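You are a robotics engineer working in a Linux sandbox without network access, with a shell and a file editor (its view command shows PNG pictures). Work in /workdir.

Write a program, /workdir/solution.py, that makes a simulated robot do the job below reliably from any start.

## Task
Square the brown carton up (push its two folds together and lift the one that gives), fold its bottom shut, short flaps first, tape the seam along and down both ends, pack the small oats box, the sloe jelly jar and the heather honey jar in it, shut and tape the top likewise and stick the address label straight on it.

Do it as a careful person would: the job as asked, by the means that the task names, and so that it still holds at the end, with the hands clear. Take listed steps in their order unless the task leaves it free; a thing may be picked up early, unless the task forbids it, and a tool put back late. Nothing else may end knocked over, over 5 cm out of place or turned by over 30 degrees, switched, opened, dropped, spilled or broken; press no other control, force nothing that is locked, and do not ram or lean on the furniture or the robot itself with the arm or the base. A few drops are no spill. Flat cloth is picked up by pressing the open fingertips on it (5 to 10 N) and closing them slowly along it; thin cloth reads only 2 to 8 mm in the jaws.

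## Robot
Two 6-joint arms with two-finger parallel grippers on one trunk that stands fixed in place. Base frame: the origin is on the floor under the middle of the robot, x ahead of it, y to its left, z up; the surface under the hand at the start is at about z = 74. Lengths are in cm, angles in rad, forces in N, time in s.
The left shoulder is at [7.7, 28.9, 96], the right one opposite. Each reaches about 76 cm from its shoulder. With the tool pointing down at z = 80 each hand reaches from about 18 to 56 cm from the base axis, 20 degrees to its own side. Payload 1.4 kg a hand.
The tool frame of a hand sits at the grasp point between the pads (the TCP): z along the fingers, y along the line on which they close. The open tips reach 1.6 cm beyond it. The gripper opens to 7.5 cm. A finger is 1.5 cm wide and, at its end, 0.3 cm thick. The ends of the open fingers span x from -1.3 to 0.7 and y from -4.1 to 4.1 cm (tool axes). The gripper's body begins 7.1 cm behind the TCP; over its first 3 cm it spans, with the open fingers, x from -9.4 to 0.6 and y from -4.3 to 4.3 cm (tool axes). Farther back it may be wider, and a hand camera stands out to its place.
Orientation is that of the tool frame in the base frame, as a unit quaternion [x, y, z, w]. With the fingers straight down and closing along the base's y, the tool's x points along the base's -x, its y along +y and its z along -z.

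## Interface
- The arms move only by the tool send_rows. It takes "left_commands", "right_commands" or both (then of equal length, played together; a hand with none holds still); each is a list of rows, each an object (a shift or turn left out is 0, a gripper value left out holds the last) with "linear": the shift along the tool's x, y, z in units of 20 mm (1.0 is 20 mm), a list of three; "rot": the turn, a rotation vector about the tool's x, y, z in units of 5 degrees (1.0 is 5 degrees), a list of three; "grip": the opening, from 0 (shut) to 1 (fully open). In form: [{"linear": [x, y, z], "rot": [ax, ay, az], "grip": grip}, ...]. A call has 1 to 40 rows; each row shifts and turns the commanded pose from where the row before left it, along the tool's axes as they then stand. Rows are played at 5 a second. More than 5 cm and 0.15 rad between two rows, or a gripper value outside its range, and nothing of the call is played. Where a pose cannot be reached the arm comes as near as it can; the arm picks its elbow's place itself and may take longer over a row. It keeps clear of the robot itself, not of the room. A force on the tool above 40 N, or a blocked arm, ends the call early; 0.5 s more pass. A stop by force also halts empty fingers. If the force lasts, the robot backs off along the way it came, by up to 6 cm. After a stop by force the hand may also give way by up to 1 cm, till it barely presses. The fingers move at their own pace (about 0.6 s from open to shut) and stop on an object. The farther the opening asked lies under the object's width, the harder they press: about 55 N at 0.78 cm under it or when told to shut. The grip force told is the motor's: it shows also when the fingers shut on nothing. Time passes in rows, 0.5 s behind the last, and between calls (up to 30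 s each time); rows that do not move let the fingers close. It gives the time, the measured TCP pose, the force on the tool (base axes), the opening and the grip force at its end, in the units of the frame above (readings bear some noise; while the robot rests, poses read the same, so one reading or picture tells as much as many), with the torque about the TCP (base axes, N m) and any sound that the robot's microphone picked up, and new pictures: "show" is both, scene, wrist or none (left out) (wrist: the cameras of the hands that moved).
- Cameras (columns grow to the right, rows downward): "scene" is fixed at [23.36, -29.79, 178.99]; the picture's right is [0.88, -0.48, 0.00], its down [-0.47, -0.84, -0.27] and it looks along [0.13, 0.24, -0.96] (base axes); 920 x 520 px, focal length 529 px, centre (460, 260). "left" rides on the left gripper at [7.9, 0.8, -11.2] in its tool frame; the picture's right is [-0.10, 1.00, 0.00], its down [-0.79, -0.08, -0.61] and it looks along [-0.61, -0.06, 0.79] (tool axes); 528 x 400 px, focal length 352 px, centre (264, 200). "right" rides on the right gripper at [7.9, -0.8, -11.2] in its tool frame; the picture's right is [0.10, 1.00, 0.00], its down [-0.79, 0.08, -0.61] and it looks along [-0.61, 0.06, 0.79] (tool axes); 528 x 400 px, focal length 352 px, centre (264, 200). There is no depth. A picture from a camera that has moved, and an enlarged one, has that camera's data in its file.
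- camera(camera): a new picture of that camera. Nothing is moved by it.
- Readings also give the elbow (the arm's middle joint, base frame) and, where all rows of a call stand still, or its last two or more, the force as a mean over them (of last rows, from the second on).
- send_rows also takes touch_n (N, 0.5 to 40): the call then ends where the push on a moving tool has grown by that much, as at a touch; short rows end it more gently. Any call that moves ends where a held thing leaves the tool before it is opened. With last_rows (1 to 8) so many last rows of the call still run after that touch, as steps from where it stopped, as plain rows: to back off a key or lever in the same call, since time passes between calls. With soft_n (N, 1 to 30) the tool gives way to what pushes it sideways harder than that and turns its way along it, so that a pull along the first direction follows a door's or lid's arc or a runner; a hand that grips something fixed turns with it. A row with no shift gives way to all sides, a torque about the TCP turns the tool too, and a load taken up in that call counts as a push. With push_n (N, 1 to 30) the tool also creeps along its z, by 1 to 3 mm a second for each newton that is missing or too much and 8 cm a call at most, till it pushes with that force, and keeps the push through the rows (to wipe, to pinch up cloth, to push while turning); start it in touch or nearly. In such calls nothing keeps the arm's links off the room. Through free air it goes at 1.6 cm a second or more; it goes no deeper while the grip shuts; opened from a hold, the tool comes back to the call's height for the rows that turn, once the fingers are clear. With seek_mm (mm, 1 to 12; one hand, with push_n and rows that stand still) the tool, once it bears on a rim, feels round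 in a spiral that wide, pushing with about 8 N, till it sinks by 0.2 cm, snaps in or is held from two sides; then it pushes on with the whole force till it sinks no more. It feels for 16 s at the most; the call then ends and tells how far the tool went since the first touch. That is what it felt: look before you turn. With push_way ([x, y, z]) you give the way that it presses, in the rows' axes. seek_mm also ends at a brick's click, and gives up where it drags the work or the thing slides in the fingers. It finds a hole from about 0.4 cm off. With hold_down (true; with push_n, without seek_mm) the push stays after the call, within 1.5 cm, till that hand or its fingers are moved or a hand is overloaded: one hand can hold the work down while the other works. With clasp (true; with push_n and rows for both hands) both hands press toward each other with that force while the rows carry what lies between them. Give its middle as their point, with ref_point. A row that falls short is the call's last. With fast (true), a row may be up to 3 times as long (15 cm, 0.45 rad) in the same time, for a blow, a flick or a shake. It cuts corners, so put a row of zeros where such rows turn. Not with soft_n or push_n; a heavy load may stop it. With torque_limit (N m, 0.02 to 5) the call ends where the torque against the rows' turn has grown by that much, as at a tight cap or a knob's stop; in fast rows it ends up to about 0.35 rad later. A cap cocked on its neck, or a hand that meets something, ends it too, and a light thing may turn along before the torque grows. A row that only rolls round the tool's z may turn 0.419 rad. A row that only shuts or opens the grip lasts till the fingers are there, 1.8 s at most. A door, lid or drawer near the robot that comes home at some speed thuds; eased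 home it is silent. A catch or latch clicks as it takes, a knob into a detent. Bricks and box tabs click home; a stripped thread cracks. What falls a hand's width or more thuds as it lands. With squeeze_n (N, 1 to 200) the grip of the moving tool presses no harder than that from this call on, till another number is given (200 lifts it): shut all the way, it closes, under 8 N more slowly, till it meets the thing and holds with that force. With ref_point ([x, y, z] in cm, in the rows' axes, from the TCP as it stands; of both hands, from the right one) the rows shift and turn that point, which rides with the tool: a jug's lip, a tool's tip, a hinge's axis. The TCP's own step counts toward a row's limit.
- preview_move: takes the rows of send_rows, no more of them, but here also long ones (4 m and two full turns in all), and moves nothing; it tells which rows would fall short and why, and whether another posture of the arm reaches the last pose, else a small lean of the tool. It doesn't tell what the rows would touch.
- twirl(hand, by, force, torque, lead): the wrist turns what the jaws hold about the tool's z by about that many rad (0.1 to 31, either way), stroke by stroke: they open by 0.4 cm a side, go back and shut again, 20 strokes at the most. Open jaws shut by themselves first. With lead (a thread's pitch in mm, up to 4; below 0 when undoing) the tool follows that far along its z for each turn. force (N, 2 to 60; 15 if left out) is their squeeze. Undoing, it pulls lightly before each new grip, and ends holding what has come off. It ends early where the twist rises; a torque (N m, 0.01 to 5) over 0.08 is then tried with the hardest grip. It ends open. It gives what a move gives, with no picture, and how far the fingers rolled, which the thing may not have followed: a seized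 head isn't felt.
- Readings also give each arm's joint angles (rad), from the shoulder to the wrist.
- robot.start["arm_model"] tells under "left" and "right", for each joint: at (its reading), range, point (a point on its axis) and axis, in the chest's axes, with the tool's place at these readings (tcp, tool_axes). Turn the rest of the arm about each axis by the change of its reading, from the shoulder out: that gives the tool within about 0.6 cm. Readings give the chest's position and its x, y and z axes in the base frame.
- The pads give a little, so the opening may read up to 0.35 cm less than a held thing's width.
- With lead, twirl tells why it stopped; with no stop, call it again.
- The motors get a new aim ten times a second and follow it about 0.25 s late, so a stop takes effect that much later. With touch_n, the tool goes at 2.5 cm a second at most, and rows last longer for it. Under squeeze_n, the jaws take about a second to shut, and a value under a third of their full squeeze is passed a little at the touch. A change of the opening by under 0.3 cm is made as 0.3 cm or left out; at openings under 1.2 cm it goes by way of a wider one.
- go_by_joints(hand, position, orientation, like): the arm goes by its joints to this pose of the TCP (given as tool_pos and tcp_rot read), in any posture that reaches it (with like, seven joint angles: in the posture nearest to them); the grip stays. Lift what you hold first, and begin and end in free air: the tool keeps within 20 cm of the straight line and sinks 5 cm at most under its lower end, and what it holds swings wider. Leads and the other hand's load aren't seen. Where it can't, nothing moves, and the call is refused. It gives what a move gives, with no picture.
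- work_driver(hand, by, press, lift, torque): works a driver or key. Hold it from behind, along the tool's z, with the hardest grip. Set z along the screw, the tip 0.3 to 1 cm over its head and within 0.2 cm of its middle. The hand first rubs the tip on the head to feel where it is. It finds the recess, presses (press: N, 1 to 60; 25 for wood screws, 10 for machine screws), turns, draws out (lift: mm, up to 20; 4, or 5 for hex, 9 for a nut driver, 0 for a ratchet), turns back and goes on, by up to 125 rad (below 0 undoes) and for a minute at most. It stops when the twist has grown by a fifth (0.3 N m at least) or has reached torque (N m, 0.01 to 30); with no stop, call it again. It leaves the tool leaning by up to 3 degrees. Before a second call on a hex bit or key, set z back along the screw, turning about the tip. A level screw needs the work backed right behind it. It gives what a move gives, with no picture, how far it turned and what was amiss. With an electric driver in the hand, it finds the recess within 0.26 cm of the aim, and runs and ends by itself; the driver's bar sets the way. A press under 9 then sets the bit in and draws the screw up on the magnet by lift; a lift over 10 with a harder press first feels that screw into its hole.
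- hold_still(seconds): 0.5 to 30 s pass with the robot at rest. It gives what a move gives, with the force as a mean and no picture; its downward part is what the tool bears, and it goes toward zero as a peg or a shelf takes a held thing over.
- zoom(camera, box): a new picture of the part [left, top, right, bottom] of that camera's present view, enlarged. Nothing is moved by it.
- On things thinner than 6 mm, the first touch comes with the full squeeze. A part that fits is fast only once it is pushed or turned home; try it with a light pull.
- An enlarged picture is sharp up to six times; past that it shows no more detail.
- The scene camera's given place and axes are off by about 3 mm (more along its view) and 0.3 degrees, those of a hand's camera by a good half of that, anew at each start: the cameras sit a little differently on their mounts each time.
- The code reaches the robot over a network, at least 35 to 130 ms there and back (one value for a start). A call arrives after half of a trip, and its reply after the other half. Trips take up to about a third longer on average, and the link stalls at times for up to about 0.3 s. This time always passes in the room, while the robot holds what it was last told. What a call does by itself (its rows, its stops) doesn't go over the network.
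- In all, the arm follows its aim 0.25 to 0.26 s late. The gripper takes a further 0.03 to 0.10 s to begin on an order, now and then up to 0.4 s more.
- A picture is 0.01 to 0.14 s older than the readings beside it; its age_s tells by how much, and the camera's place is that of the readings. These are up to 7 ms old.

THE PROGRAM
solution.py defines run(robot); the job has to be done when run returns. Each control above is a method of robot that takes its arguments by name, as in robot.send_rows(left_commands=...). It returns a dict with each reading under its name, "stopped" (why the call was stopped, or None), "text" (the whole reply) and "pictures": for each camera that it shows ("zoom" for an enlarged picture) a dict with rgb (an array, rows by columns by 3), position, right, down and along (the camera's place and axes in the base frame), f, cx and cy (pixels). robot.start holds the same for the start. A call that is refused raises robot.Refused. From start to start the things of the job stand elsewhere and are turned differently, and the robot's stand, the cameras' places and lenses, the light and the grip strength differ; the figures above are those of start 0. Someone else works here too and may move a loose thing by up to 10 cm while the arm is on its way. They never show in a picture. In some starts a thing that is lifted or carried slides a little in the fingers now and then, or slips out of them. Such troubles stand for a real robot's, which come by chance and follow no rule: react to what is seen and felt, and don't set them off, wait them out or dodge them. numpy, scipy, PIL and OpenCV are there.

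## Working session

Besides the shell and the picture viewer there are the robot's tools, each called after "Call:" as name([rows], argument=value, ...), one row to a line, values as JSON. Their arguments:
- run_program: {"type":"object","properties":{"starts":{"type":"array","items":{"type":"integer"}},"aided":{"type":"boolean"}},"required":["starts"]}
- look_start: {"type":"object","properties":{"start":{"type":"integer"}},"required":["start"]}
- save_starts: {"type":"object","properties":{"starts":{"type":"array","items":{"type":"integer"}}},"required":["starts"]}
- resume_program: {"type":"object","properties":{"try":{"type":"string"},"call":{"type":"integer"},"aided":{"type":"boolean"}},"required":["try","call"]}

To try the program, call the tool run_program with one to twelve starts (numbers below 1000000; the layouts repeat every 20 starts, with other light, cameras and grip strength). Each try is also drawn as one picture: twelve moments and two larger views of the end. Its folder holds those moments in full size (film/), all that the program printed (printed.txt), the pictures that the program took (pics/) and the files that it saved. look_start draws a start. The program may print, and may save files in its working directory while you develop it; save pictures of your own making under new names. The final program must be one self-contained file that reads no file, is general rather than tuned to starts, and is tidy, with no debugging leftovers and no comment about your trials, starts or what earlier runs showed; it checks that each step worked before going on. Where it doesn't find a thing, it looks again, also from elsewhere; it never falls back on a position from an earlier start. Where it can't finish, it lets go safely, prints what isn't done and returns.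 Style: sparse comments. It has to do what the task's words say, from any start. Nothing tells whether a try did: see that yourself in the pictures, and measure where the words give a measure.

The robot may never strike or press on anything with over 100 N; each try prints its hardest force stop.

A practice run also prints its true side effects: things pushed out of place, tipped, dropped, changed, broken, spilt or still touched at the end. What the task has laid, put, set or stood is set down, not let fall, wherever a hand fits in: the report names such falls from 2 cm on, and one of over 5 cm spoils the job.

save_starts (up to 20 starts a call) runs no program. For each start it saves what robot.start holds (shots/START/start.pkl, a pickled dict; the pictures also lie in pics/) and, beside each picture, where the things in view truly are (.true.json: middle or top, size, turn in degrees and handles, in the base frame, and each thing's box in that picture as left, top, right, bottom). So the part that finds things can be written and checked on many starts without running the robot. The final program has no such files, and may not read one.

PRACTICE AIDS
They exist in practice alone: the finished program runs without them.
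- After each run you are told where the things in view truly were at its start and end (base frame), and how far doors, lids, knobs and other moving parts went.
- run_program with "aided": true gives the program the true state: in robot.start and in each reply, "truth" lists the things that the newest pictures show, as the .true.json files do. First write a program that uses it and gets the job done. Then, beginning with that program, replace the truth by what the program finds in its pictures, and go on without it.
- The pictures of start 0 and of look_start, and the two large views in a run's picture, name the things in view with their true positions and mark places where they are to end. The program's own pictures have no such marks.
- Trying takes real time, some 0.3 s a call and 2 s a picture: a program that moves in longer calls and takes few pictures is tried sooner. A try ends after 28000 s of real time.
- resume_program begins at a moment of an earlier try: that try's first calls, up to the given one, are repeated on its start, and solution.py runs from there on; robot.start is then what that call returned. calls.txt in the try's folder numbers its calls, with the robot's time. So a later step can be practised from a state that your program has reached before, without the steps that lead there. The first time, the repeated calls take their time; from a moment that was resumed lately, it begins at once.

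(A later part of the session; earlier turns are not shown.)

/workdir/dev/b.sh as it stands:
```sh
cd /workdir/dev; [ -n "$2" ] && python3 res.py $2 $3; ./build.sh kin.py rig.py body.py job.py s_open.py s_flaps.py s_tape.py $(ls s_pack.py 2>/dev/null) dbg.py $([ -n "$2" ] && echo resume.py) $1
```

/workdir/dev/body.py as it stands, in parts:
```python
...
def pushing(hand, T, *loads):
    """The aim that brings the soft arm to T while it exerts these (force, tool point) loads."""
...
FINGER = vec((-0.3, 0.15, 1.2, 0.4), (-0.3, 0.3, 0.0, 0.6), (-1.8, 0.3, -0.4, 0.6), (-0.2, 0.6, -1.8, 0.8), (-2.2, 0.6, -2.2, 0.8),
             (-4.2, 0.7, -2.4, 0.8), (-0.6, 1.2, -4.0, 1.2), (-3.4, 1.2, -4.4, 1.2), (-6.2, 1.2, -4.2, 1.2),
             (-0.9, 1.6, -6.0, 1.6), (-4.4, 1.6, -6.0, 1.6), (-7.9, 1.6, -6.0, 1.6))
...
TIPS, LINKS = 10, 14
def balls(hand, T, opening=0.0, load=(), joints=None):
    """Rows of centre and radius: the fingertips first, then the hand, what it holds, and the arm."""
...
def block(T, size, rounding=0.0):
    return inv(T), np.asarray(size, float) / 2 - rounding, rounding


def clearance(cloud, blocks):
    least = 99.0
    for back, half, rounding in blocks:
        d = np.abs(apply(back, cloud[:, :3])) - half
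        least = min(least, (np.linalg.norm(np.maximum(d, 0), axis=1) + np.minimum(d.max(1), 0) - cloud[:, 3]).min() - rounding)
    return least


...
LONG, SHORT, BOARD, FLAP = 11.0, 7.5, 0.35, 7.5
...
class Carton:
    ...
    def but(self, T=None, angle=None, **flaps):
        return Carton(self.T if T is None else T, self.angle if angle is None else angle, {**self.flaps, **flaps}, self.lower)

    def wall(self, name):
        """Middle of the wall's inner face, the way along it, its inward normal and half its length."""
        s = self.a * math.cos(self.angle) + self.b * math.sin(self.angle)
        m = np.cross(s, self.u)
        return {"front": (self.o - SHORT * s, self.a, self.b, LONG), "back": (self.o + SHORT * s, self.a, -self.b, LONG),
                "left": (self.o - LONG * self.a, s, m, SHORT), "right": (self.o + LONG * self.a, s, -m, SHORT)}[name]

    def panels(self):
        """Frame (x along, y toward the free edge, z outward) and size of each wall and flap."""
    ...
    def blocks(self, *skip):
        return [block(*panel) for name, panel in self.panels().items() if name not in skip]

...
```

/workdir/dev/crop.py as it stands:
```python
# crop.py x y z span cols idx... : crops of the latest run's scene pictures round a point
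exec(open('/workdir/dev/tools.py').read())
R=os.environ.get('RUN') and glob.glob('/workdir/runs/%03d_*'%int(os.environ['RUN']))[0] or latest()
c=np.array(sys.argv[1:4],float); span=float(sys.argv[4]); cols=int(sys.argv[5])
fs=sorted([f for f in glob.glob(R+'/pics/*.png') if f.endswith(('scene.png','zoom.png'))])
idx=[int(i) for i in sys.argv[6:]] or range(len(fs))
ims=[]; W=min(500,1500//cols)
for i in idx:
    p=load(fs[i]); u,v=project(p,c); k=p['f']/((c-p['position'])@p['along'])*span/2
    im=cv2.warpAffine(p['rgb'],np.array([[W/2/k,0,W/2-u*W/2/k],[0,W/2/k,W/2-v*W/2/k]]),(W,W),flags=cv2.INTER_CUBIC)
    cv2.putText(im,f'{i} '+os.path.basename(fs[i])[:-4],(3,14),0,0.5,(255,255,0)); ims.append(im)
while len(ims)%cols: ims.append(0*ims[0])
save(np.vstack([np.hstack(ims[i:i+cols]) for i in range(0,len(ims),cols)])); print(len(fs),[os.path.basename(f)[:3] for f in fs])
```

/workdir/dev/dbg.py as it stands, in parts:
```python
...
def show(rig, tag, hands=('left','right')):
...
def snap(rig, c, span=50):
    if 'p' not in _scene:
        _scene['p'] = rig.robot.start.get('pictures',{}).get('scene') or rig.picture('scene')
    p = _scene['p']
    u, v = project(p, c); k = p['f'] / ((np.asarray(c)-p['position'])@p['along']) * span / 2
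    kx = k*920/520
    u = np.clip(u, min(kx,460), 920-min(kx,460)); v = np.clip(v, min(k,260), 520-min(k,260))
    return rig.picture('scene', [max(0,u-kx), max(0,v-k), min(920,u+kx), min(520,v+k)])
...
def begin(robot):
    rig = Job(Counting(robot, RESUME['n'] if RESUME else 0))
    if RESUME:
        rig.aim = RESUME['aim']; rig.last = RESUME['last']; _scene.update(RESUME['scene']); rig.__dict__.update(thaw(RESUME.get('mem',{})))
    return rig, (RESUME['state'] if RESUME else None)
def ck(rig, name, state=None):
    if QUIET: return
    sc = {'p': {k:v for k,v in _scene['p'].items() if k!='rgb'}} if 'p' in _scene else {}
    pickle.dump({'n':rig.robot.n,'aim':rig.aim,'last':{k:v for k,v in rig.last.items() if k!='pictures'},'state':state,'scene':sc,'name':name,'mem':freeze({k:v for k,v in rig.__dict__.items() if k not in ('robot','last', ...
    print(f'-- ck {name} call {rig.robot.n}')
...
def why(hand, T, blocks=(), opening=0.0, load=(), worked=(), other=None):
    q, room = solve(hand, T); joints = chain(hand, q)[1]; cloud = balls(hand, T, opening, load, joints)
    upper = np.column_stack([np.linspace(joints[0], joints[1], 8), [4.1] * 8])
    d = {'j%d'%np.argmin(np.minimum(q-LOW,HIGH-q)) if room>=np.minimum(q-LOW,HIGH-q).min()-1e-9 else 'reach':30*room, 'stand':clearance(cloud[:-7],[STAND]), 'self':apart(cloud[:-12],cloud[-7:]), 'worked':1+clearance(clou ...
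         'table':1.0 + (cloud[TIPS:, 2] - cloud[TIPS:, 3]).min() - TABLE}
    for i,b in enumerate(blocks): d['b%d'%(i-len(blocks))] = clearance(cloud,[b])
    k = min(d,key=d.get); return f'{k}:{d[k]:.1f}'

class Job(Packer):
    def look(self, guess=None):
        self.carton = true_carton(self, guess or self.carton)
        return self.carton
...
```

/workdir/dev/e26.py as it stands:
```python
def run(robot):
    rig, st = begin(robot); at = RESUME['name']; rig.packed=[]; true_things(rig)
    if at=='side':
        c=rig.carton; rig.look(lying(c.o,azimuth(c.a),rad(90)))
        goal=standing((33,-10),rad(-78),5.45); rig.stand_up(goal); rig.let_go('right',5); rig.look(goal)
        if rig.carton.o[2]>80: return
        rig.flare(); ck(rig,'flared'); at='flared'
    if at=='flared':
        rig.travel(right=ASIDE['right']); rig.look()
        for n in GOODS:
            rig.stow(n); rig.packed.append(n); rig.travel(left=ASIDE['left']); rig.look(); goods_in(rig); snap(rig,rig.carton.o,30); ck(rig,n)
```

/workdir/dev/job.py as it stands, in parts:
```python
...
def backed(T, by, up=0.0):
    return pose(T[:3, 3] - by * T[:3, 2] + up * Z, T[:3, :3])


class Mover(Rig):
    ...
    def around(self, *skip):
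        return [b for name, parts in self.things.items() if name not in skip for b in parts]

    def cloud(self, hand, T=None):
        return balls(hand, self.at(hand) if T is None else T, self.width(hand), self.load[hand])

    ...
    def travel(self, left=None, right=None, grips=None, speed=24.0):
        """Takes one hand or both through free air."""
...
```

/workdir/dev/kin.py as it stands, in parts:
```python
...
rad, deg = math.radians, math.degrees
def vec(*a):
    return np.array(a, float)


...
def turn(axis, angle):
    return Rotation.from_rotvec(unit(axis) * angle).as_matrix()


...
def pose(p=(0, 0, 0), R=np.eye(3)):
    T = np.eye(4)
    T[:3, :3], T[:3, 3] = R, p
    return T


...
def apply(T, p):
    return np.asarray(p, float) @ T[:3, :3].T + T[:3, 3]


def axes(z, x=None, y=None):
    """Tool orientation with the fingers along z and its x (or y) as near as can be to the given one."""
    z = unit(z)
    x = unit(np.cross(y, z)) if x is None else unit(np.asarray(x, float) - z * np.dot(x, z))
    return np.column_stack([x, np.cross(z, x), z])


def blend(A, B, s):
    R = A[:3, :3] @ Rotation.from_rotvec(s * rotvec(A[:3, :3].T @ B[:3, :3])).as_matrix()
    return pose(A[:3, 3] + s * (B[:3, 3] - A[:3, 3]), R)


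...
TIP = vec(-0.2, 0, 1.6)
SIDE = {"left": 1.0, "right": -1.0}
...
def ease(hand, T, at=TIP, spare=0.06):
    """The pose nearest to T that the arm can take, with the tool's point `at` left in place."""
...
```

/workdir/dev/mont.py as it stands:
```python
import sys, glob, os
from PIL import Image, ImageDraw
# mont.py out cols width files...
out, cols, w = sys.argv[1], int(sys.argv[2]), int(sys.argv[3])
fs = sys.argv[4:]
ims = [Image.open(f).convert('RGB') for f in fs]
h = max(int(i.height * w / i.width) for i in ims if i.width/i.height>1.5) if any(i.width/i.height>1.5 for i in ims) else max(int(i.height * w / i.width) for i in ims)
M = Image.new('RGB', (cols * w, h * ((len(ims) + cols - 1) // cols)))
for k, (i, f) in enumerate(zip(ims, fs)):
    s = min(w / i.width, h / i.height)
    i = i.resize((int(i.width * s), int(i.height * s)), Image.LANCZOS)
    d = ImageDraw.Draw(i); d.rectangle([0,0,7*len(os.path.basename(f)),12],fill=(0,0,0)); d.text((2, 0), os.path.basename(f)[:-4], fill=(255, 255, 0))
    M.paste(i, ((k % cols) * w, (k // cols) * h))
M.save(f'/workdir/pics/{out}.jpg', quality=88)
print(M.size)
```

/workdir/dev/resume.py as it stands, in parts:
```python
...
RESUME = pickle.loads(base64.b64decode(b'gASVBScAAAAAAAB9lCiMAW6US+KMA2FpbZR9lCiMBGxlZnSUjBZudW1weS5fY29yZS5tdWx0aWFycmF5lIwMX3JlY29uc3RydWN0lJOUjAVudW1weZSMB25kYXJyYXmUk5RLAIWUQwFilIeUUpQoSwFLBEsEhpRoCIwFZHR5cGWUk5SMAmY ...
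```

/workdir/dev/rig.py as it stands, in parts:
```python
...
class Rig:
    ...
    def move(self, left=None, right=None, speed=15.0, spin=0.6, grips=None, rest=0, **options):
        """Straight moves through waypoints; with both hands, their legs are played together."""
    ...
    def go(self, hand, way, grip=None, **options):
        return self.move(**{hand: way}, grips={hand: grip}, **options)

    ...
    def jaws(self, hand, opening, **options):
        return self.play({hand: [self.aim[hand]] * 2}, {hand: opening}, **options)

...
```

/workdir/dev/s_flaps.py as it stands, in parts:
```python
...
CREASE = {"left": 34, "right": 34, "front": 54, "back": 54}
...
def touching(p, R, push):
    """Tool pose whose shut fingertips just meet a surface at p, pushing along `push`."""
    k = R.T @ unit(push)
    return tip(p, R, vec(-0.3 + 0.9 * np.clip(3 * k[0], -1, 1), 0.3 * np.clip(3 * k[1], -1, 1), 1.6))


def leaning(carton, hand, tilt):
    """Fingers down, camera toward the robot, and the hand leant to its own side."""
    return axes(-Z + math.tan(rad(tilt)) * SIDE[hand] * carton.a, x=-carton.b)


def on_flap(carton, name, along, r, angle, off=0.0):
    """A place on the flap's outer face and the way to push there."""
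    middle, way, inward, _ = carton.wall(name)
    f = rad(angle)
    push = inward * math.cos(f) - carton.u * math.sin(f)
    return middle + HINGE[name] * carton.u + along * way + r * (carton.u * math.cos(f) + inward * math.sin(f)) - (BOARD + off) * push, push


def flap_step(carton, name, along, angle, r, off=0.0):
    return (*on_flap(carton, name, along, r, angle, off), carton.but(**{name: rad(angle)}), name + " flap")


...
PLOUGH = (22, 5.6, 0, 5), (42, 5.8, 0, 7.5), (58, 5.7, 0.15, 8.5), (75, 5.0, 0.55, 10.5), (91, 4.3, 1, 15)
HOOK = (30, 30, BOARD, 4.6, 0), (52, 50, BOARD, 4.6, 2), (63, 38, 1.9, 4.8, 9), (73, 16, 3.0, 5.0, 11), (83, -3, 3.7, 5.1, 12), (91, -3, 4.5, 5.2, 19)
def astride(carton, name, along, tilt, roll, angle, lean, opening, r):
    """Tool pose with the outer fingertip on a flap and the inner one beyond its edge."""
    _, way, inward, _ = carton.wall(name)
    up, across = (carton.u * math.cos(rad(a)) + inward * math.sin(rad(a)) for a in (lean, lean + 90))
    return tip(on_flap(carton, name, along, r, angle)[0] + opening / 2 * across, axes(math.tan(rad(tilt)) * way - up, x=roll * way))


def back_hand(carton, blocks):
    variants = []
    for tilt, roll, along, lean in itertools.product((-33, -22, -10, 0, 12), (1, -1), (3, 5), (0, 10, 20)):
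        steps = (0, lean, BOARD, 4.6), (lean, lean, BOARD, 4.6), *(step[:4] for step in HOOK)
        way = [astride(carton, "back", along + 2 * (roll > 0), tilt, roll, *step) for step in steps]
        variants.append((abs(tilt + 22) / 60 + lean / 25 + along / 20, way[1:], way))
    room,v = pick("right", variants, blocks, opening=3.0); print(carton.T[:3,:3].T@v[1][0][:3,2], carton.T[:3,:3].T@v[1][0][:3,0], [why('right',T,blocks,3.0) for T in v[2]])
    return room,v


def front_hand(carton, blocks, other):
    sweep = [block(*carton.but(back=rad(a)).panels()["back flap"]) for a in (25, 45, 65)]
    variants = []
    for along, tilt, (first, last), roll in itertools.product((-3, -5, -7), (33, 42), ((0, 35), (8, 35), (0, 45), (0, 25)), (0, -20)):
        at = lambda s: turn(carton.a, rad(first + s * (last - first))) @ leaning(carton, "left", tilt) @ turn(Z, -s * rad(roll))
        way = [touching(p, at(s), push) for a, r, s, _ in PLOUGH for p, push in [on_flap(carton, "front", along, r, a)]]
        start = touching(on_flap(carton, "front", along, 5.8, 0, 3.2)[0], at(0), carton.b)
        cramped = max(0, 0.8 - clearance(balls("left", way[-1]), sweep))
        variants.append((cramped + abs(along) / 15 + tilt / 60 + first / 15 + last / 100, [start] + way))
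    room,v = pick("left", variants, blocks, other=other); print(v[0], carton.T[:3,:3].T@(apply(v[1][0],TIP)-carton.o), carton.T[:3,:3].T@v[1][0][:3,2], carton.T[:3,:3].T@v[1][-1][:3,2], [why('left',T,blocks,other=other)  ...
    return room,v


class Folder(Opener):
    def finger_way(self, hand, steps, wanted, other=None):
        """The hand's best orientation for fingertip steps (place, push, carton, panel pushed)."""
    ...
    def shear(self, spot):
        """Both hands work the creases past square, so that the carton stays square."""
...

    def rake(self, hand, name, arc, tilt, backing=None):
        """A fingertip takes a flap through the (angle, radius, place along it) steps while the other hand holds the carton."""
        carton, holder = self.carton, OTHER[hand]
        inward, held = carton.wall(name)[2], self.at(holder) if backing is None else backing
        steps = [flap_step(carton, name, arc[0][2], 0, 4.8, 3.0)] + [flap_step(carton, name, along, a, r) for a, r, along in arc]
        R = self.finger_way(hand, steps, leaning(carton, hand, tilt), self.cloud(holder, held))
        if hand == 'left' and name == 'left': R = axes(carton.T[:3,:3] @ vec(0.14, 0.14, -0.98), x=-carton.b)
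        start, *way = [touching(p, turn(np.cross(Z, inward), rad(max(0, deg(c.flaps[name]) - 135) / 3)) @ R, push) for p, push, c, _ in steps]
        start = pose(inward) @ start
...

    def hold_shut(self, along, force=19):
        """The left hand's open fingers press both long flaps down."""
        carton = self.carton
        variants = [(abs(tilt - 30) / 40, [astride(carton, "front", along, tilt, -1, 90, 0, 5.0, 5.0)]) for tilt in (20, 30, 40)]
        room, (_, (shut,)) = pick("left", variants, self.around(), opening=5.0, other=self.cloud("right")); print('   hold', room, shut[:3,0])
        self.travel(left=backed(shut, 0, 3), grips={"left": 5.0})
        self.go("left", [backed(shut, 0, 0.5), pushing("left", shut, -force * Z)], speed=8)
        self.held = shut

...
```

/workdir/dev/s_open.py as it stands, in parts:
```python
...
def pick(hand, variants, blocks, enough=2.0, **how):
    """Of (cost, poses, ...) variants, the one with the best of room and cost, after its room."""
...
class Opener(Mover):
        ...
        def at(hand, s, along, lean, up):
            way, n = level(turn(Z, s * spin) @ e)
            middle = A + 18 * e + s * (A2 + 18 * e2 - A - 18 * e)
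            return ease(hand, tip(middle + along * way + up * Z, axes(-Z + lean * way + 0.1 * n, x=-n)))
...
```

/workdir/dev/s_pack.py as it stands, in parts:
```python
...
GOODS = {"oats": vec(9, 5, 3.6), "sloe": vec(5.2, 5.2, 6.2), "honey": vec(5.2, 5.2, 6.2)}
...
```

```bash
cd /workdir/dev; python3 - <<'E'
s=open('s_flaps.py').read()
i=s.index('    def rake('); j=s.index('    def hold_shut')
s=s[:i]+'''    def rake(self, most):
        """Fingertips fold short flaps in to these angles, past level so that they stay down. An idle hand holds the carton.
        They push beside the front flap, or the carton would shear."""
        carton, ways = self.carton, {}
        holder = next((h for h in SIDE if h not in most), None)
        held = holder and self.at(holder)
        for hand, last in most.items():
            inward = carton.wall(hand)[2]
            arc = [(42, 6.4, -5.7), (62, 6.0, -5.5), (80, 5.5, -5.2), (100, 5.1, -5), (min(last, 128), 4.9, -5), (last, 4.9, -5)]
            steps = [flap_step(carton, hand, arc[0][2], 0, 4.8, 3.0)] + [flap_step(carton, hand, along, a, r) for a, r, along in arc]
            R = self.finger_way(hand, steps, leaning(carton, hand, 0 if holder else 8), self.cloud(holder) if holder else None)
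            if hand == 'left' and holder: R = axes(carton.T[:3,:3] @ vec(0.14, 0.14, -0.98), x=-carton.b)
            start, *way = [touching(p, turn(np.cross(Z, inward), rad(max(0, deg(c.flaps[hand]) - 135) / 3)) @ R, push) for p, push, c, _ in steps]
            start = pose(inward) @ start
            while clearance(balls(hand, start)[:-LINKS], [block(*carton.panels()[hand + " flap"])]) < 1.5:
                start = pose(-0.5 * inward) @ start
            ways[hand] = start, [(T, on_flap(carton, hand, 0, r, max(30, a - 12))[1], CREASE[hand] * min(1.25, 0.6 + a / 200) / r)
                                 for T, (a, r, _) in zip(way, arc)]
        self.travel(**{h: ease(h, way[0]) for h, way in ways.items()}, grips=dict.fromkeys(ways, 0))
        more, brace, drift = dict.fromkeys(ways, 0.0), np.zeros(3), np.zeros(3)
        for k in range(6):
            step = {h: way[1][k] for h, way in ways.items()}
            for _ in range(3):
                force = {h: (need + more[h]) * push for h, (_, push, need) in step.items()}
                aims = {h: pushing(h, pose(drift) @ step[h][0], force[h]) for h in step}
                if holder:
                    aims[holder] = pushing(holder, held, brace - sum(force.values()) * [1, 1, 0] - 2 * Z)
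                self.move(**aims, speed=10)
                if holder:
                    drift = carton.a * ((apply(self.at(holder), TIP) - apply(held, TIP)) @ carton.a)
                lag = {h: (apply(T, TIP) + drift - apply(self.at(h), TIP)) @ push for h, (T, push, _) in step.items()}
                if k == 5: print('   lag',lag); self.look()
                more, brace = {h: np.clip(more[h] + 1.5 * lag[h], 0, 4) for h in step}, 0.6 * brace - drift
                if max(lag.values()) < 0.8:
                    break
        back = {h: [pose(drift) @ T for T, _, _ in way[1][4:0:-1]] for h, way in ways.items()}
        self.move(**{h: way + [backed(way[-1], 0, 4)] for h, way in back.items()}, **{holder: held} if holder else {}, speed=15)

    def fold_long(self):
        """The right hand stands astride the back flap and keeps the short flap under it down;
        the left ploughs the front flap down with its sloped side and keeps it there."""
        carton, fixed = self.carton, self.around()
        deep = carton.flaps["right"] < rad(84)
        room, (_, _, back) = back_hand(carton, fixed, deep); print('   back', room)
        self.travel(right=ease("right", backed(back[0], 4.5)), grips={"right": 4.5})
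        self.go("right", back[0], speed=8)
        down = -(9 if deep else 2) * Z
        if deep:
            self.go("right", [blend(back[0], back[1], 0.4), pushing("right", back[1], down)], grip=4.0, speed=6)
        else:
            self.go("right", back[1], grip=0, rest=3, squeeze_n=25)
        show(self,'astride',('right',)); self.look()
        room, (_, front) = front_hand(carton, fixed, np.vstack([balls("right", T, 4 if deep else 3) for T in back[1:]])); print('   front', room)
        self.travel(left=ease("left", front[0]), grips={"left": 0})
        for T, (a, r, _, force) in zip(front[1:], PLOUGH):
            force = force * on_flap(carton, "front", 0, r, max(45, a - 5))[1]
            self.move(left=pushing("left", T, force), right=pushing("right", back[1], down - force * [1, 1, 0]), speed=8)
            print(a, carton.T[:3,:3].T@(apply(T,TIP)-apply(self.at('left'),TIP)), end=''); self.look()
        if deep:
            self.go("right", back[0], speed=8)
            self.jaws("right", 0, squeeze_n=25)
        for T, (a, lean, opening, r, force) in zip(back[2:], HOOK):
            force = force * on_flap(carton, "back", 0, r, a - 5)[1]
            self.move(left=pushing("left", front[-1], -15 * Z - 0.3 * force * [1, 1, 0]), right=pushing("right", T, force), grips={"right": opening if opening > 1 else 0}, speed=8)
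            print(a, carton.T[:3,:3].T@(apply(T,TIP)-apply(self.at('right'),TIP)), end=''); self.look()

'''+s[j:]
i=s.index('def back_hand'); j=s.index('def front_hand')
s=s[:i]+'''def back_hand(carton, blocks, deep):
    variants, flap = [], carton.blocks("back", "right flap")
    for tilt, roll, along, lean in itertools.product((-33, -22, -10, 0, 12), (1, -1), (5.7,) if deep else (3, 5), (0,) if deep else (0, 10, 20)):
        steps = (0, lean, BOARD, 4.6), (0, 0, 4.0, -0.2) if deep else (lean, lean, BOARD, 4.6), *(step[:4] for step in HOOK)
        way = [astride(carton, "back", along + 2 * (roll > 0 and not deep), tilt, roll, *step) for step in steps]
        cramped = deep * max(0, -clearance(balls("right", way[1], 4.0)[2 * len(FINGER):], flap))
        variants.append((abs(tilt + 22) / 60 + lean / 25 + along / 20 + 2 * cramped, way[1:], way))
    room,v = pick("right", variants, blocks, opening=3.0); print(v[0], carton.T[:3,:3].T@v[1][0][:3,2], carton.T[:3,:3].T@v[1][0][:3,0], [why('right',T,blocks,3.0) for T in v[2]])
    return room,v


'''+s[j:]
open('s_flaps.py','w').write(s)
s=open('e26.py').read()
s+='''        at='honey'
    if at=='honey':
        rig.packed=list(GOODS); [rig.things.pop(n,None) for n in GOODS]
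        rig.rake({'left':165,'right':112}); rig.look(rig.carton.but(left=1.6,right=1.1)); ck(rig,'short'); at='short'
    if at=='short':
        rig.packed=list(GOODS); [rig.things.pop(n,None) for n in GOODS]
        rig.fold_long(); rig.look(rig.carton.but(front=0.8,back=0.8)); ck(rig,'long'); at='long'
        if min(rig.carton.flaps['front'],rig.carton.flaps['back'])<0.6: return
'''
open('e26.py','w').write(s)
E
./b.sh e26.py 75 flared;  python3 mock.py 7 2>&1 | grep -v "jar \[\|box \[" | tail -22
```

```text
075_start27 call 226
built
['b-8:0.0', 'b-8:0.8', 'b-11:0.7'] [ 0.14  0.3  -0.94]
   stow oats 0.048418434115168774 0.2833333333333333
   take oats 2.0
   ! tight way 0.7 ('left', 'reach:1.3')
['b-11:0.5', 'b-8:0.8', 'b-8:0.6'] [ 0.41 -0.14 -0.9 ]
   stow sloe 0.4973863422293072 0.4
   take sloe 2.0
   ! tight way 0.7 ('left', 'reach:1.3')
MOCK call 23 left room 0.04 [ 0.88  0.79  0.61  1.16  1.24 -0.34] [ 37.  -13.7 102.3]
MOCK call 25 left room 0.04 [ 0.9   0.94  0.61  1.14  1.25 -0.35] [ 36.4 -15.   94.6]
['b-11:0.6', 'b-11:1.0', 'reach:0.2'] [ 0.14 -0.15 -0.98]
   stow honey 0.16856887107026353 0.13333333333333333
   take honey 1.540601221212563
   ! tight way 0.6 ('left', 'reach:1.3')
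   finger left [-0.  0. -1.] [-0. -1. -0.] b-10:2.6 b-10:0.9 b-10:1.1 b-10:1.4 b-10:1.5 b-10:1.3 b-5:0.0
   finger right [-0.21  0.   -0.98] [-0. -1. -0.] b-10:3.3 b-10:0.7 b-10:0.8 b-10:1.0 b-10:0.9 b-10:0.9 b-10:0.9
   lag {'left': -5.579230021855065, 'right': -1.489461081472689}
0.28500000000000003 [-0.37 -0.   -0.93] [ 0.93  0.   -0.37] ['j3:12.3', 'b-1:14.2', 'self:15.0', 'self:7.8', 'self:10.5', 'self:15.6', 'table:16.4', 'table:15.7']
   back 2.0
1.1333333333333333 [ -4.72 -12.04  10.88] [ 0.54  0.   -0.84] [ 0.54  0.36 -0.76] ['other:3.9', 'other:2.4', 'other:2.5', 'other:3.1', 'other:3.6', 'other:3.5']
   front 2.0
22 [ 1.01 -1.96  1.49]42 [ 1.55 -2.96  2.13]58 [ 2.35 -2.54  2.78]75 [ 4.51 -0.49  4.46]91 [8.35 2.94 7.35]30 [0. 0. 0.]52 [-0.16  1.43  1.78]63 [-1.16  7.68  5.9 ]73 [-1.25  7.44  3.66]83 [-1.01  3.64  2.35]91 [-1.55  3.7   3.49]mock time 109 calls 87
```

Call:
resume_program(try="075_start27", call=226, aided=true)

```text
start 27: the program ran to its end; ended at 606 s after 101 calls; force stops 1, the hardest at 54 N; side effects: parcel right top is still touched; picture: runs/076_start27/film.png
truly, at the start (base frame, cm): brown carton middle [38.3, -16.7, 74.2], turned -110.0 degrees; small oats box middle [46.3, 27.3, 75.8], turned 80.0 degrees; brown carton inside top [34.1, -15.2, 81.8], turned -110.0 degrees; sloe jelly jar middle [28.2, 15.1, 77.1], turned -118.0 degrees; heather honey jar middle [23.0, 27.1, 77.1], turned 69.0 degrees; address label middle [45.1, 9.6, 81.5], turned -124.0 degrees; brown carton left bottom flap middle [31.5, -10.5, 74.8], turned to 0.0 degrees (shut 90.0, open 0.0); brown carton front bottom flap middle [29.9, -13.7, 74.2], turned to 0.0 degrees (shut 90.0, open 0.0); brown carton left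 wall middle [39.5, -13.4, 74.8], turned to 2.0 degrees (shut 90.0, open 0.0); brown carton back bottom flap middle [24.8, -27.8, 75.1], turned to 0.0 degrees (shut 90.0, open 0.0); brown carton left top flap middle [47.5, -16.3, 74.8], turned to 0.0 degrees (shut 90.0, open 0.0); brown carton back wall middle [33.2, -30.8, 75.1], turned to 178.0 degrees (shut 90.0, open 0.0); brown carton front top flap middle [46.6, -19.7, 74.2], turned to 0.0 degrees (shut 90.0, open 0.0); label feeder middle [47.3, 8.1, 77.7], turned -124.0 degrees; brown carton back top flap middle [41.6, -33.8, 75.1], turned to 0.0 degrees (shut 90.0, open 0.0)
truly, at the end (base frame, cm): brown carton middle [27.0, -17.2, 79.2], turned 101.0 degrees; small oats box middle [38.7, -15.4, 76.4], turned -79.0 degrees; brown carton inside top [34.5, -15.7, 74.8], turned 101.0 degrees; sloe jelly jar middle [33.9, -20.8, 77.8], turned -147.0 degrees; heather honey jar middle [33.2, -15.0, 77.5], turned -45.0 degrees; address label middle [45.1, 9.6, 81.5], turned -124.0 degrees; brown carton right top flap middle [31.6, -1.7, 86.5], turned to -47.1 degrees (shut 90.0, open 0.0); brown carton front top flap middle [26.9, -17.2, 88.1], turned to -1.3 degrees (shut 90.0, open 0.0); brown carton right wall middle [32.3, -4.5, 79.2], turned to 87.9 degrees (shut 90.0, open 0.0); brown carton left top flap middle [36.8, -26.9, 87.7], turned to -7.7 degrees (shut 90.0, open 0.0); brown carton back top flap middle [41.8, -13.7, 88.1], turned to 2.2 degrees (shut 90.0, open 0.0); brown carton left wall middle [36.7, -26.4, 79.2], turned to 87.9 degrees (shut 90.0, open 0.0); brown carton back wall middle [42.0, -13.7, 79.2], turned to 92.1 degrees (shut 90.0, open 0.0); brown carton right bottom flap middle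 [33.2, -8.2, 74.6], turned to 90.7 degrees (shut 90.0, open 0.0); brown carton front bottom flap middle [30.8, -16.4, 74.2], turned to 90.1 degrees (shut 90.0, open 0.0); brown carton left bottom flap middle [35.8, -22.7, 74.6], turned to 89.8 degrees (shut 90.0, open 0.0)
truly, parts that move: brown carton left bottom flap turns from 90 (shut) to 0 (open) degrees: 0 at the start, 0 to 91.2 on the way, 89.8 at the end; brown carton front bottom flap turns from 90 (shut) to 0 (open) degrees: 0 at the start, 0 to 90.3 on the way, 90.1 at the end; brown carton left wall turns from 90 (shut) to 0 (open) degrees: 2 at the start, 2 to 88 on the way, 87.9 at the end; brown carton back bottom flap turns from 90 (shut) to 0 (open) degrees: 0 at the start, 0 to 90.4 on the way, 90.2 at the end; brown carton left top flap turns from 90 (shut) to 0 (open) degrees: 0 at the start, -59 to 2.5 on the way, -7.7 at the end; brown carton back wall turns from 90 (shut) to 0 (open) degrees: 178 at the start, 92.1 to 178 on the way, 92.1 at the end; brown carton front top flap turns from 90 (shut) to 0 (open) degrees: 0 at the start, -3.6 to 1.2 on the way, -1.3 at the end; brown carton back top flap turns from 90 (shut) to 0 (open) degrees: 0 at the start, -2.4 to 16.8 on the way, 2.2 at the end
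:1.2
   ! stop at 565.8 stopped in row 3 (left hand): the force on the tool passed its limit at 54 N (the readings are from after the stop); the commanded pose is now the measured one 
   lag {'left': -5.076657096124069, 'right': 0.09823044086834169}
   o[34.8 -9.5 79.3] yaw101  th88.0 fB=90 lB=90 rB=92
   o[ 34.8 -11.   84.2] yaw98 [0.  0.1 1. ] th88.1 fB=90 kB=90 lB=90 rB=92
-- ck short call 297
0.28500000000000003 [-0.37 -0.   -0.93] [ 0.93  0.   -0.37] ['j3:6.0', 'j3:12.7', 'self:16.6', 'self:10.7', 'self:13.2', 'self:16.9', 'j3:11.6', 'j3:12.6']
   back 2.0
   ! tight way 1.0 ('right', 'b-2:-1.0')
   ! stop at 580.7 stopped in row 23 (left hand): the arm was blocked (hand on something outside); the commanded pose is now the measured one 
   ! stop at 582.1 out of reach ['stops so far: 3, the hardest at 54 N']
   ! stop at 583.4 out of reach ['stops so far: 3, the hardest at 54 N']
[583.4] astride | r [ 43.4 -19.3 104.7] e[-0.1 -0.1 -0.1] r0.3 F[1 0 1] w3.97 // right hand out of reach, approached as far as the arm can: row 1 (row 1: the arm would meet the other arm; short by 1.3 cm and 0.035 rad) // stops so far: 3, the hardest at 54 N
   o[ 34.3 -15.6  79.3] yaw100  th88.1 fB=90 kB=90 lB=90 rB=91 lT=-8
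1.1333333333333333 [ -4.74 -12.05  10.87] [ 0.49  0.02 -0.87] [ 0.49  0.38 -0.79] ['other:3.7', 'other:2.4', 'other:2.5', 'other:3.0', 'other:3.0', 'other:3.0']
   front 2.0
22 [ 0.48 -1.61  1.25]   o[ 34.3 -15.6  79.3] yaw100  th88.0 fB=90 kB=90 lB=90 lT=-8 rT=-7
42 [ 1.09 -2.42  1.85]   o[ 34.3 -15.6  79.3] yaw100  th88.0 fB=90 kB=90 lB=90 lT=-8 rT=-7
58 [ 1.29 -2.54  1.87]   o[ 34.3 -15.6  79.3] yaw100  th88.0 fB=90 kB=90 lB=90 lT=-8 rT=-7
75 [ 2.21 -1.26  3.01]   o[ 34.3 -15.6  79.3] yaw100  th88.0 kB=90 lB=90 rB=91 lT=-8 rT=-30
91 [3.24 0.44 4.04]   o[ 34.3 -15.6  79.3] yaw100  th88.0 kB=90 lB=90 rB=91 lT=-8 rT=-47
30 [0.21 0.11 0.35]   o[ 34.5 -15.4  79.3] yaw101  th87.9 fB=90 kB=90 rB=91 lT=-8 rT=-47
52 [-0.03  1.37  1.98]   o[ 34.5 -15.4  79.3] yaw101  th87.9 fB=90 kB=90 rB=91 lT=-8 rT=-47
63 [-1.12  5.69  5.1 ]   o[ 34.5 -15.4  79.3] yaw101  th87.9 fB=90 lB=90 rB=91 fT=-4 lT=-8 rT=-47
73 [-1.58  6.86  4.02]   o[ 34.5 -15.4  79.3] yaw101  th87.9 fB=90 lB=90 rB=91 lT=-8 rT=-47
83 [-1.13  3.56  2.57]   o[ 34.5 -15.4  79.3] yaw101  th88.0 fB=90 lB=90 rB=91 lT=-8 rT=-47
91 [-1.5   3.38  3.41]   o[ 34.5 -15.4  79.3] yaw101  th88.0 fB=90 lB=90 rB=91 lT=-8 rT=-47
   o[ 34.5 -15.4  79.3] yaw101  th88.0 fB=90 lB=90 rB=91 lT=-8 rT=-47
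-- ck long call 327
```

```bash
cd /workdir/runs; grep -v "jar \[\|box \[" $(ls -d 0* | tail -1)/printed.txt | head -24 | cut -c1-200
```

```text
   o[ 35.  -10.2  79.3] yaw102  th87.9 fB=90 kB=90 rB=92 lT=-28 rT=-25
['b-8:0.0', 'b-8:0.8', 'b-11:0.7'] [ 0.14  0.3  -0.94]
   stow oats 0.048506525939769896 0.2833333333333333
   take oats 2.0
[428.3] gripped | l [46.4 26.7 76.7] e[-0.8  0.2  0.2] r1.3 F[1 0 0] w4.86 // stops so far: 1
   ! tight way 0.7 ('left', 'reach:1.3')
[451.1] down | l [ 38.5 -11.2  78.2] e[-0.5 -0.1  1.1] r1.4 F[-2  1  2] w4.86 // stops so far: 1
   ! tight way 0.4 ('left', 'b-11:0.4')
   o[ 34.9 -10.3  79.3] yaw102  th87.9 lT=-28 rT=-25
-- ck oats call 245
['b-11:0.6', 'b-8:0.8', 'b-8:0.6'] [ 0.41 -0.14 -0.9 ]
   stow sloe 0.5600455518155436 0.4
   take sloe 2.0
[474.5] gripped | l [27.7 16.  78.9] e[-1.   0.  -0.2] r0.9 F[-1 -1  0] w5.18 // stops so far: 1
   ! tight way 0.7 ('left', 'reach:1.3')
[495.0] down | l [ 34.3 -15.6  80.2] e[-0.1  0.5  0.5] r1.4 F[ 1 -1  2] w5.18 // stops so far: 1
   ! tight way 0.7 ('left', 'reach:1.3')
   o[ 34.9 -10.3  79.3] yaw102  th87.9 lT=-28 rT=-25
-- ck sloe call 262
['b-11:0.6', 'b-11:1.1', 'reach:0.5'] [ 0.14 -0.15 -0.98]
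   stow honey 0.5039336775995622 0.13333333333333333
   take honey 1.540601221212563
[520.1] gripped | l [22.9 26.8 79.3] e[-1.2  0.  -0.2] r1.4 F[-1  0  0] w5.18 // stops so far: 1
   ! tight way 0.6 ('left', 'reach:1.3')
```

```bash
cd /workdir/runs; sed -n '36,48p' 076_start27/printed.txt | cut -c1-220; cd ../dev; python3 mont.py z 3 500 $(ls ../runs/076_start27/pics/*zoom.png | tail -1) $(ls ../runs/076_start27/pics/*scene.png | sed -n '5,6p')
```

```text
-- ck honey call 279
   finger left [ 0. -0. -1.] [-0. -1.  0.] b-10:2.7 b-10:1.1 b-10:1.3 b-10:1.6 b-10:1.7 b-10:1.6 b-5:-0.0
   finger right [-0.21 -0.   -0.98] [-0. -1.  0.] b-10:3.4 b-10:0.9 b-10:1.0 b-10:1.2 b-10:1.2 b-10:1.2 b-10:1.2
   ! stop at 565.8 stopped in row 3 (left hand): the force on the tool passed its limit at 54 N (the readings are from after the stop); the commanded pose is now the measured one 
   lag {'left': -5.076657096124069, 'right': 0.09823044086834169}
   o[34.8 -9.5 79.3] yaw101  th88.0 fB=90 lB=90 rB=92
   o[ 34.8 -11.   84.2] yaw98 [0.  0.1 1. ] th88.1 fB=90 kB=90 lB=90 rB=92
-- ck short call 297
0.28500000000000003 [-0.37 -0.   -0.93] [ 0.93  0.   -0.37] ['j3:6.0', 'j3:12.7', 'self:16.6', 'self:10.7', 'self:13.2', 'self:16.9', 'j3:11.6', 'j3:12.6']
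   back 2.0
   ! tight way 1.0 ('right', 'b-2:-1.0')
   ! stop at 580.7 stopped in row 23 (left hand): the arm was blocked (hand on something outside); the commanded pose is now the measured one 
   ! stop at 582.1 out of reach ['stops so far: 3, the hardest at 54 N']
(1500, 282)
```

View /workdir/pics/z.jpg

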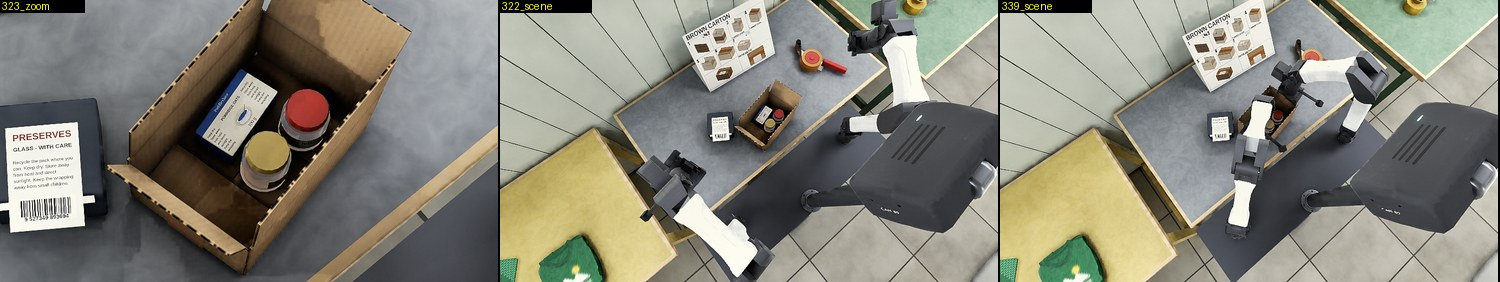

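```bash
cd /workdir/runs/076_start27; tail -52 calls.txt | head -26 | cut -c1-150; ls film; cd ../../dev; RUN=76 python3 crop.py 35 -10 88 50 3 3 4 5
```

```text
276 546.9 s send_rows
277 549.7 s send_rows
278 549.7 s camera
279 549.8 s zoom
280 553.3 s send_rows
281 555.2 s send_rows
282 556.2 s send_rows
283 556.9 s send_rows
284 557.9 s send_rows
285 558.6 s send_rows
286 559.4 s send_rows
287 560.4 s send_rows
288 561.1 s send_rows
289 561.9 s send_rows
290 562.8 s send_rows
291 563.6 s send_rows
292 564.3 s send_rows
293 565.8 s send_rows
294 567.2 s send_rows
295 567.2 s camera
296 569.8 s send_rows
297 569.9 s camera
298 580.7 s send_rows
299 582.1 s send_rows
300 583.4 s send_rows
301 583.5 s camera
00_373s.png
01_418s.png
02_467s.png
03_511s.png
04_550s.png
05_570s.png
06_590s.png
07_592s.png
08_599s.png
09_602s.png
10_606s.png
11_606s.png
23 ['267', '269', '286', '287', '304', '305', '322', '323', '339', '341', '345', '348', '350', '352', '354', '356', '360', '362', '364', '366', '368', '370', '371']
```

View /workdir/pics/z.jpg

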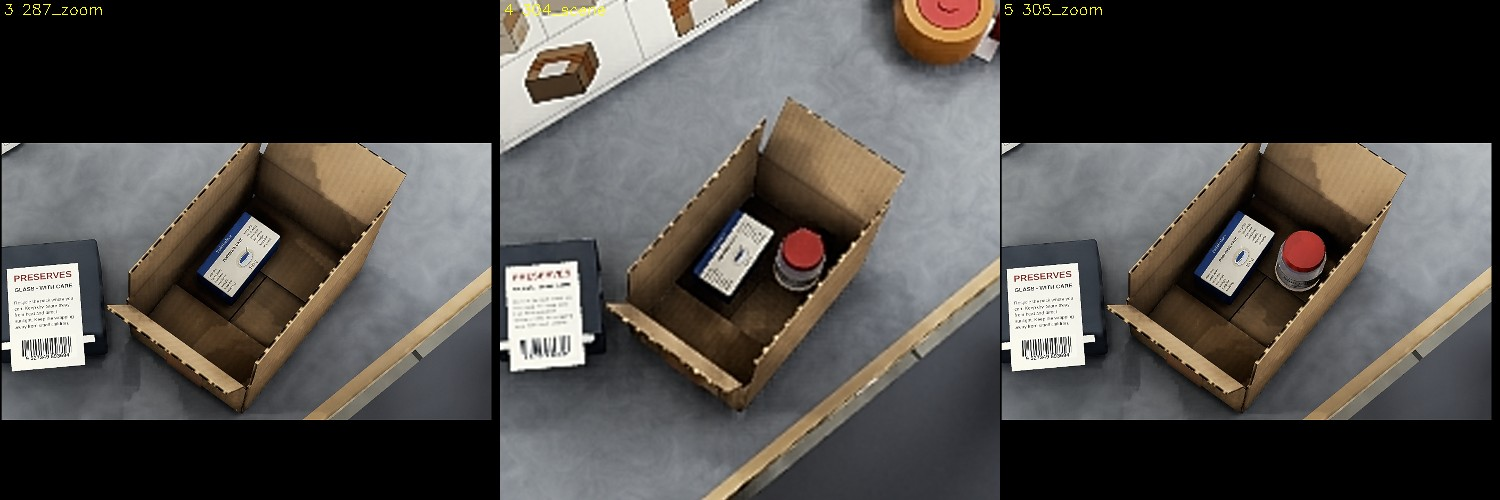

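```bash
cd /workdir/dev; sed -i "s/if k == 5: print('   lag',lag); self.look()/print('   lag',k,{h:np.round(carton.T[:3,:3].T@(apply(self.at(h),TIP)-carton.o),1) for h in step},end=''); self.look()/" s_flaps.py; python3 - <<'E'
s=open('/workdir/dev/s_flaps.py').read()
s=s.replace("        more, brace, drift = dict.fromkeys(ways, 0.0)","        print([carton.T[:3,:3].T@(apply(self.at(h),TIP)-carton.o) for h in ways]); snap(self,carton.o,45)\n        more, brace, drift = dict.fromkeys(ways, 0.0)")
s=s.replace("        for k in range(6):\n            step =","        for k in range(6):\n            if k==1: snap(self,carton.o,45); return\n            step =")
open('/workdir/dev/s_flaps.py','w').write(s)
E
cat > e27.py <<'E'
def run(robot):
    rig, st = begin(robot); at = RESUME['name']
    rig.rake({'left':165,'right':112})
E
./b.sh e27.py 76 honey
```

```text
076_start27 call 279
built
```

Call:
resume_program(try="076_start27", call=279, aided=true)

```text
start 27: the program ran to its end; ended at 557 s after 9 calls; force stops 0; side effects: parcel left top is still touched; parcel right top is still touched; picture: runs/077_start27/film.png
truly, at the start (base frame, cm): brown carton middle [38.3, -16.7, 74.2], turned -110.0 degrees; small oats box middle [46.3, 27.3, 75.8], turned 80.0 degrees; brown carton inside top [34.1, -15.2, 81.8], turned -110.0 degrees; sloe jelly jar middle [28.2, 15.1, 77.1], turned -118.0 degrees; heather honey jar middle [23.0, 27.1, 77.1], turned 69.0 degrees; address label middle [45.1, 9.6, 81.5], turned -124.0 degrees; brown carton left bottom flap middle [31.5, -10.5, 74.8], turned to 0.0 degrees (shut 90.0, open 0.0); brown carton front bottom flap middle [29.9, -13.7, 74.2], turned to 0.0 degrees (shut 90.0, open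 0.0); brown carton left wall middle [39.5, -13.4, 74.8], turned to 2.0 degrees (shut 90.0, open 0.0); brown carton back bottom flap middle [24.8, -27.8, 75.1], turned to 0.0 degrees (shut 90.0, open 0.0); brown carton left top flap middle [47.5, -16.3, 74.8], turned to 0.0 degrees (shut 90.0, open 0.0); brown carton back wall middle [33.2, -30.8, 75.1], turned to 178.0 degrees (shut 90.0, open 0.0); brown carton front top flap middle [46.6, -19.7, 74.2], turned to 0.0 degrees (shut 90.0, open 0.0); label feeder middle [47.3, 8.1, 77.7], turned -124.0 degrees; brown carton back top flap middle [41.6, -33.8, 75.1], turned to 0.0 degrees (shut 90.0, open 0.0)
truly, at the end (base frame, cm): brown carton middle [27.4, -12.1, 79.2], turned 102.0 degrees; small oats box middle [39.1, -11.8, 76.5], turned -74.0 degrees; brown carton inside top [34.9, -10.6, 74.8], turned 102.0 degrees; sloe jelly jar middle [33.7, -16.9, 77.8], turned -139.0 degrees; heather honey jar middle [32.8, -10.6, 77.5], turned -49.0 degrees; address label middle [45.1, 9.6, 81.5], turned -124.0 degrees; brown carton left top flap middle [37.1, -21.1, 87.7], turned to 2.5 degrees (shut 90.0, open 0.0); brown carton right top flap middle [32.7, 0.5, 87.7], turned to 2.4 degrees (shut 90.0, open 0.0); brown carton front top flap middle [27.4, -12.1, 88.1], turned to -0.4 degrees (shut 90.0, open 0.0); brown carton left wall middle [37.1, -21.3, 79.2], turned to 87.9 degrees (shut 90.0, open 0.0); brown carton right wall middle [32.6, 0.6, 79.2], turned to 87.9 degrees (shut 90.0, open 0.0); brown carton left bottom flap middle [36.2, -17.6, 74.6], turned to 90.0 degrees (shut 90.0, open 0.0); brown carton back top flap middle [42.1, -8.6, 88.1], turned to 3.5 degrees (shut 90.0, open 0.0); brown carton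 right bottom flap middle [33.5, -3.1, 74.7], turned to 91.6 degrees (shut 90.0, open 0.0); brown carton front bottom flap middle [31.1, -11.4, 74.2], turned to 90.3 degrees (shut 90.0, open 0.0); brown carton back wall middle [42.3, -8.5, 79.2], turned to 92.1 degrees (shut 90.0, open 0.0)
truly, parts that move: brown carton left bottom flap turns from 90 (shut) to 0 (open) degrees: 0 at the start, 0 to 90.6 on the way, 90 at the end; brown carton front bottom flap turns from 90 (shut) to 0 (open) degrees: 0 at the start, 0 to 90.3 on the way, 90.3 at the end; brown carton left wall turns from 90 (shut) to 0 (open) degrees: 2 at the start, 2 to 87.9 on the way, 87.9 at the end; brown carton back bottom flap turns from 90 (shut) to 0 (open) degrees: 0 at the start, 0 to 90.4 on the way, 90.3 at the end; brown carton left top flap turns from 90 (shut) to 0 (open) degrees: 0 at the start, -28 to 2.5 on the way, 2.5 at the end; brown carton back wall turns from 90 (shut) to 0 (open) degrees: 178 at the start, 92.1 to 178 on the way, 92.1 at the end; brown carton front top flap turns from 90 (shut) to 0 (open) degrees: 0 at the start, -0.4 to 1.2 on the way, -0.4 at the end; brown carton back top flap turns from 90 (shut) to 0 (open) degrees: 0 at the start, 0 to 3.5 on the way, 3.5 at the end
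   finger left [ 0. -0. -1.] [-0. -1.  0.] b-10:2.7 b-10:1.1 b-10:1.3 b-10:1.6 b-10:1.7 b-10:1.6 b-5:-0.0
   finger right [-0.21 -0.   -0.98] [-0. -1.  0.] b-10:3.4 b-10:0.9 b-10:1.0 b-10:1.2 b-10:1.2 b-10:1.2 b-10:1.2
[array([-17.19,  -6.75,  10.11]), array([17.84, -5.2 ,  9.54])]
   lag 0 {'left': array([-11.6,  -6.6,  10.4]), 'right': array([11.7, -5.6,  9.6])}   o[ 34.8 -10.3  79.3] yaw102  th87.9 fB=90 lB=90 rB=92
   lag 0 {'left': array([-11.5,  -6.6,  10.4]), 'right': array([11.7, -5.6,  9.6])}   o[ 34.8 -10.3  79.3] yaw102  th87.9 fB=90 lB=90 rB=92
   lag 0 {'left': array([-11.5,  -6.6,  10.4]), 'right': array([11.7, -5.6,  9.6])}   o[ 34.8 -10.3  79.3] yaw102  th87.9 fB=90 lB=90 rB=92
```

```bash
cd /workdir/dev; python3 mont.py z 2 750 ../runs/077_start27/pics/*zoom.png
```

```text
(1500, 846)
```

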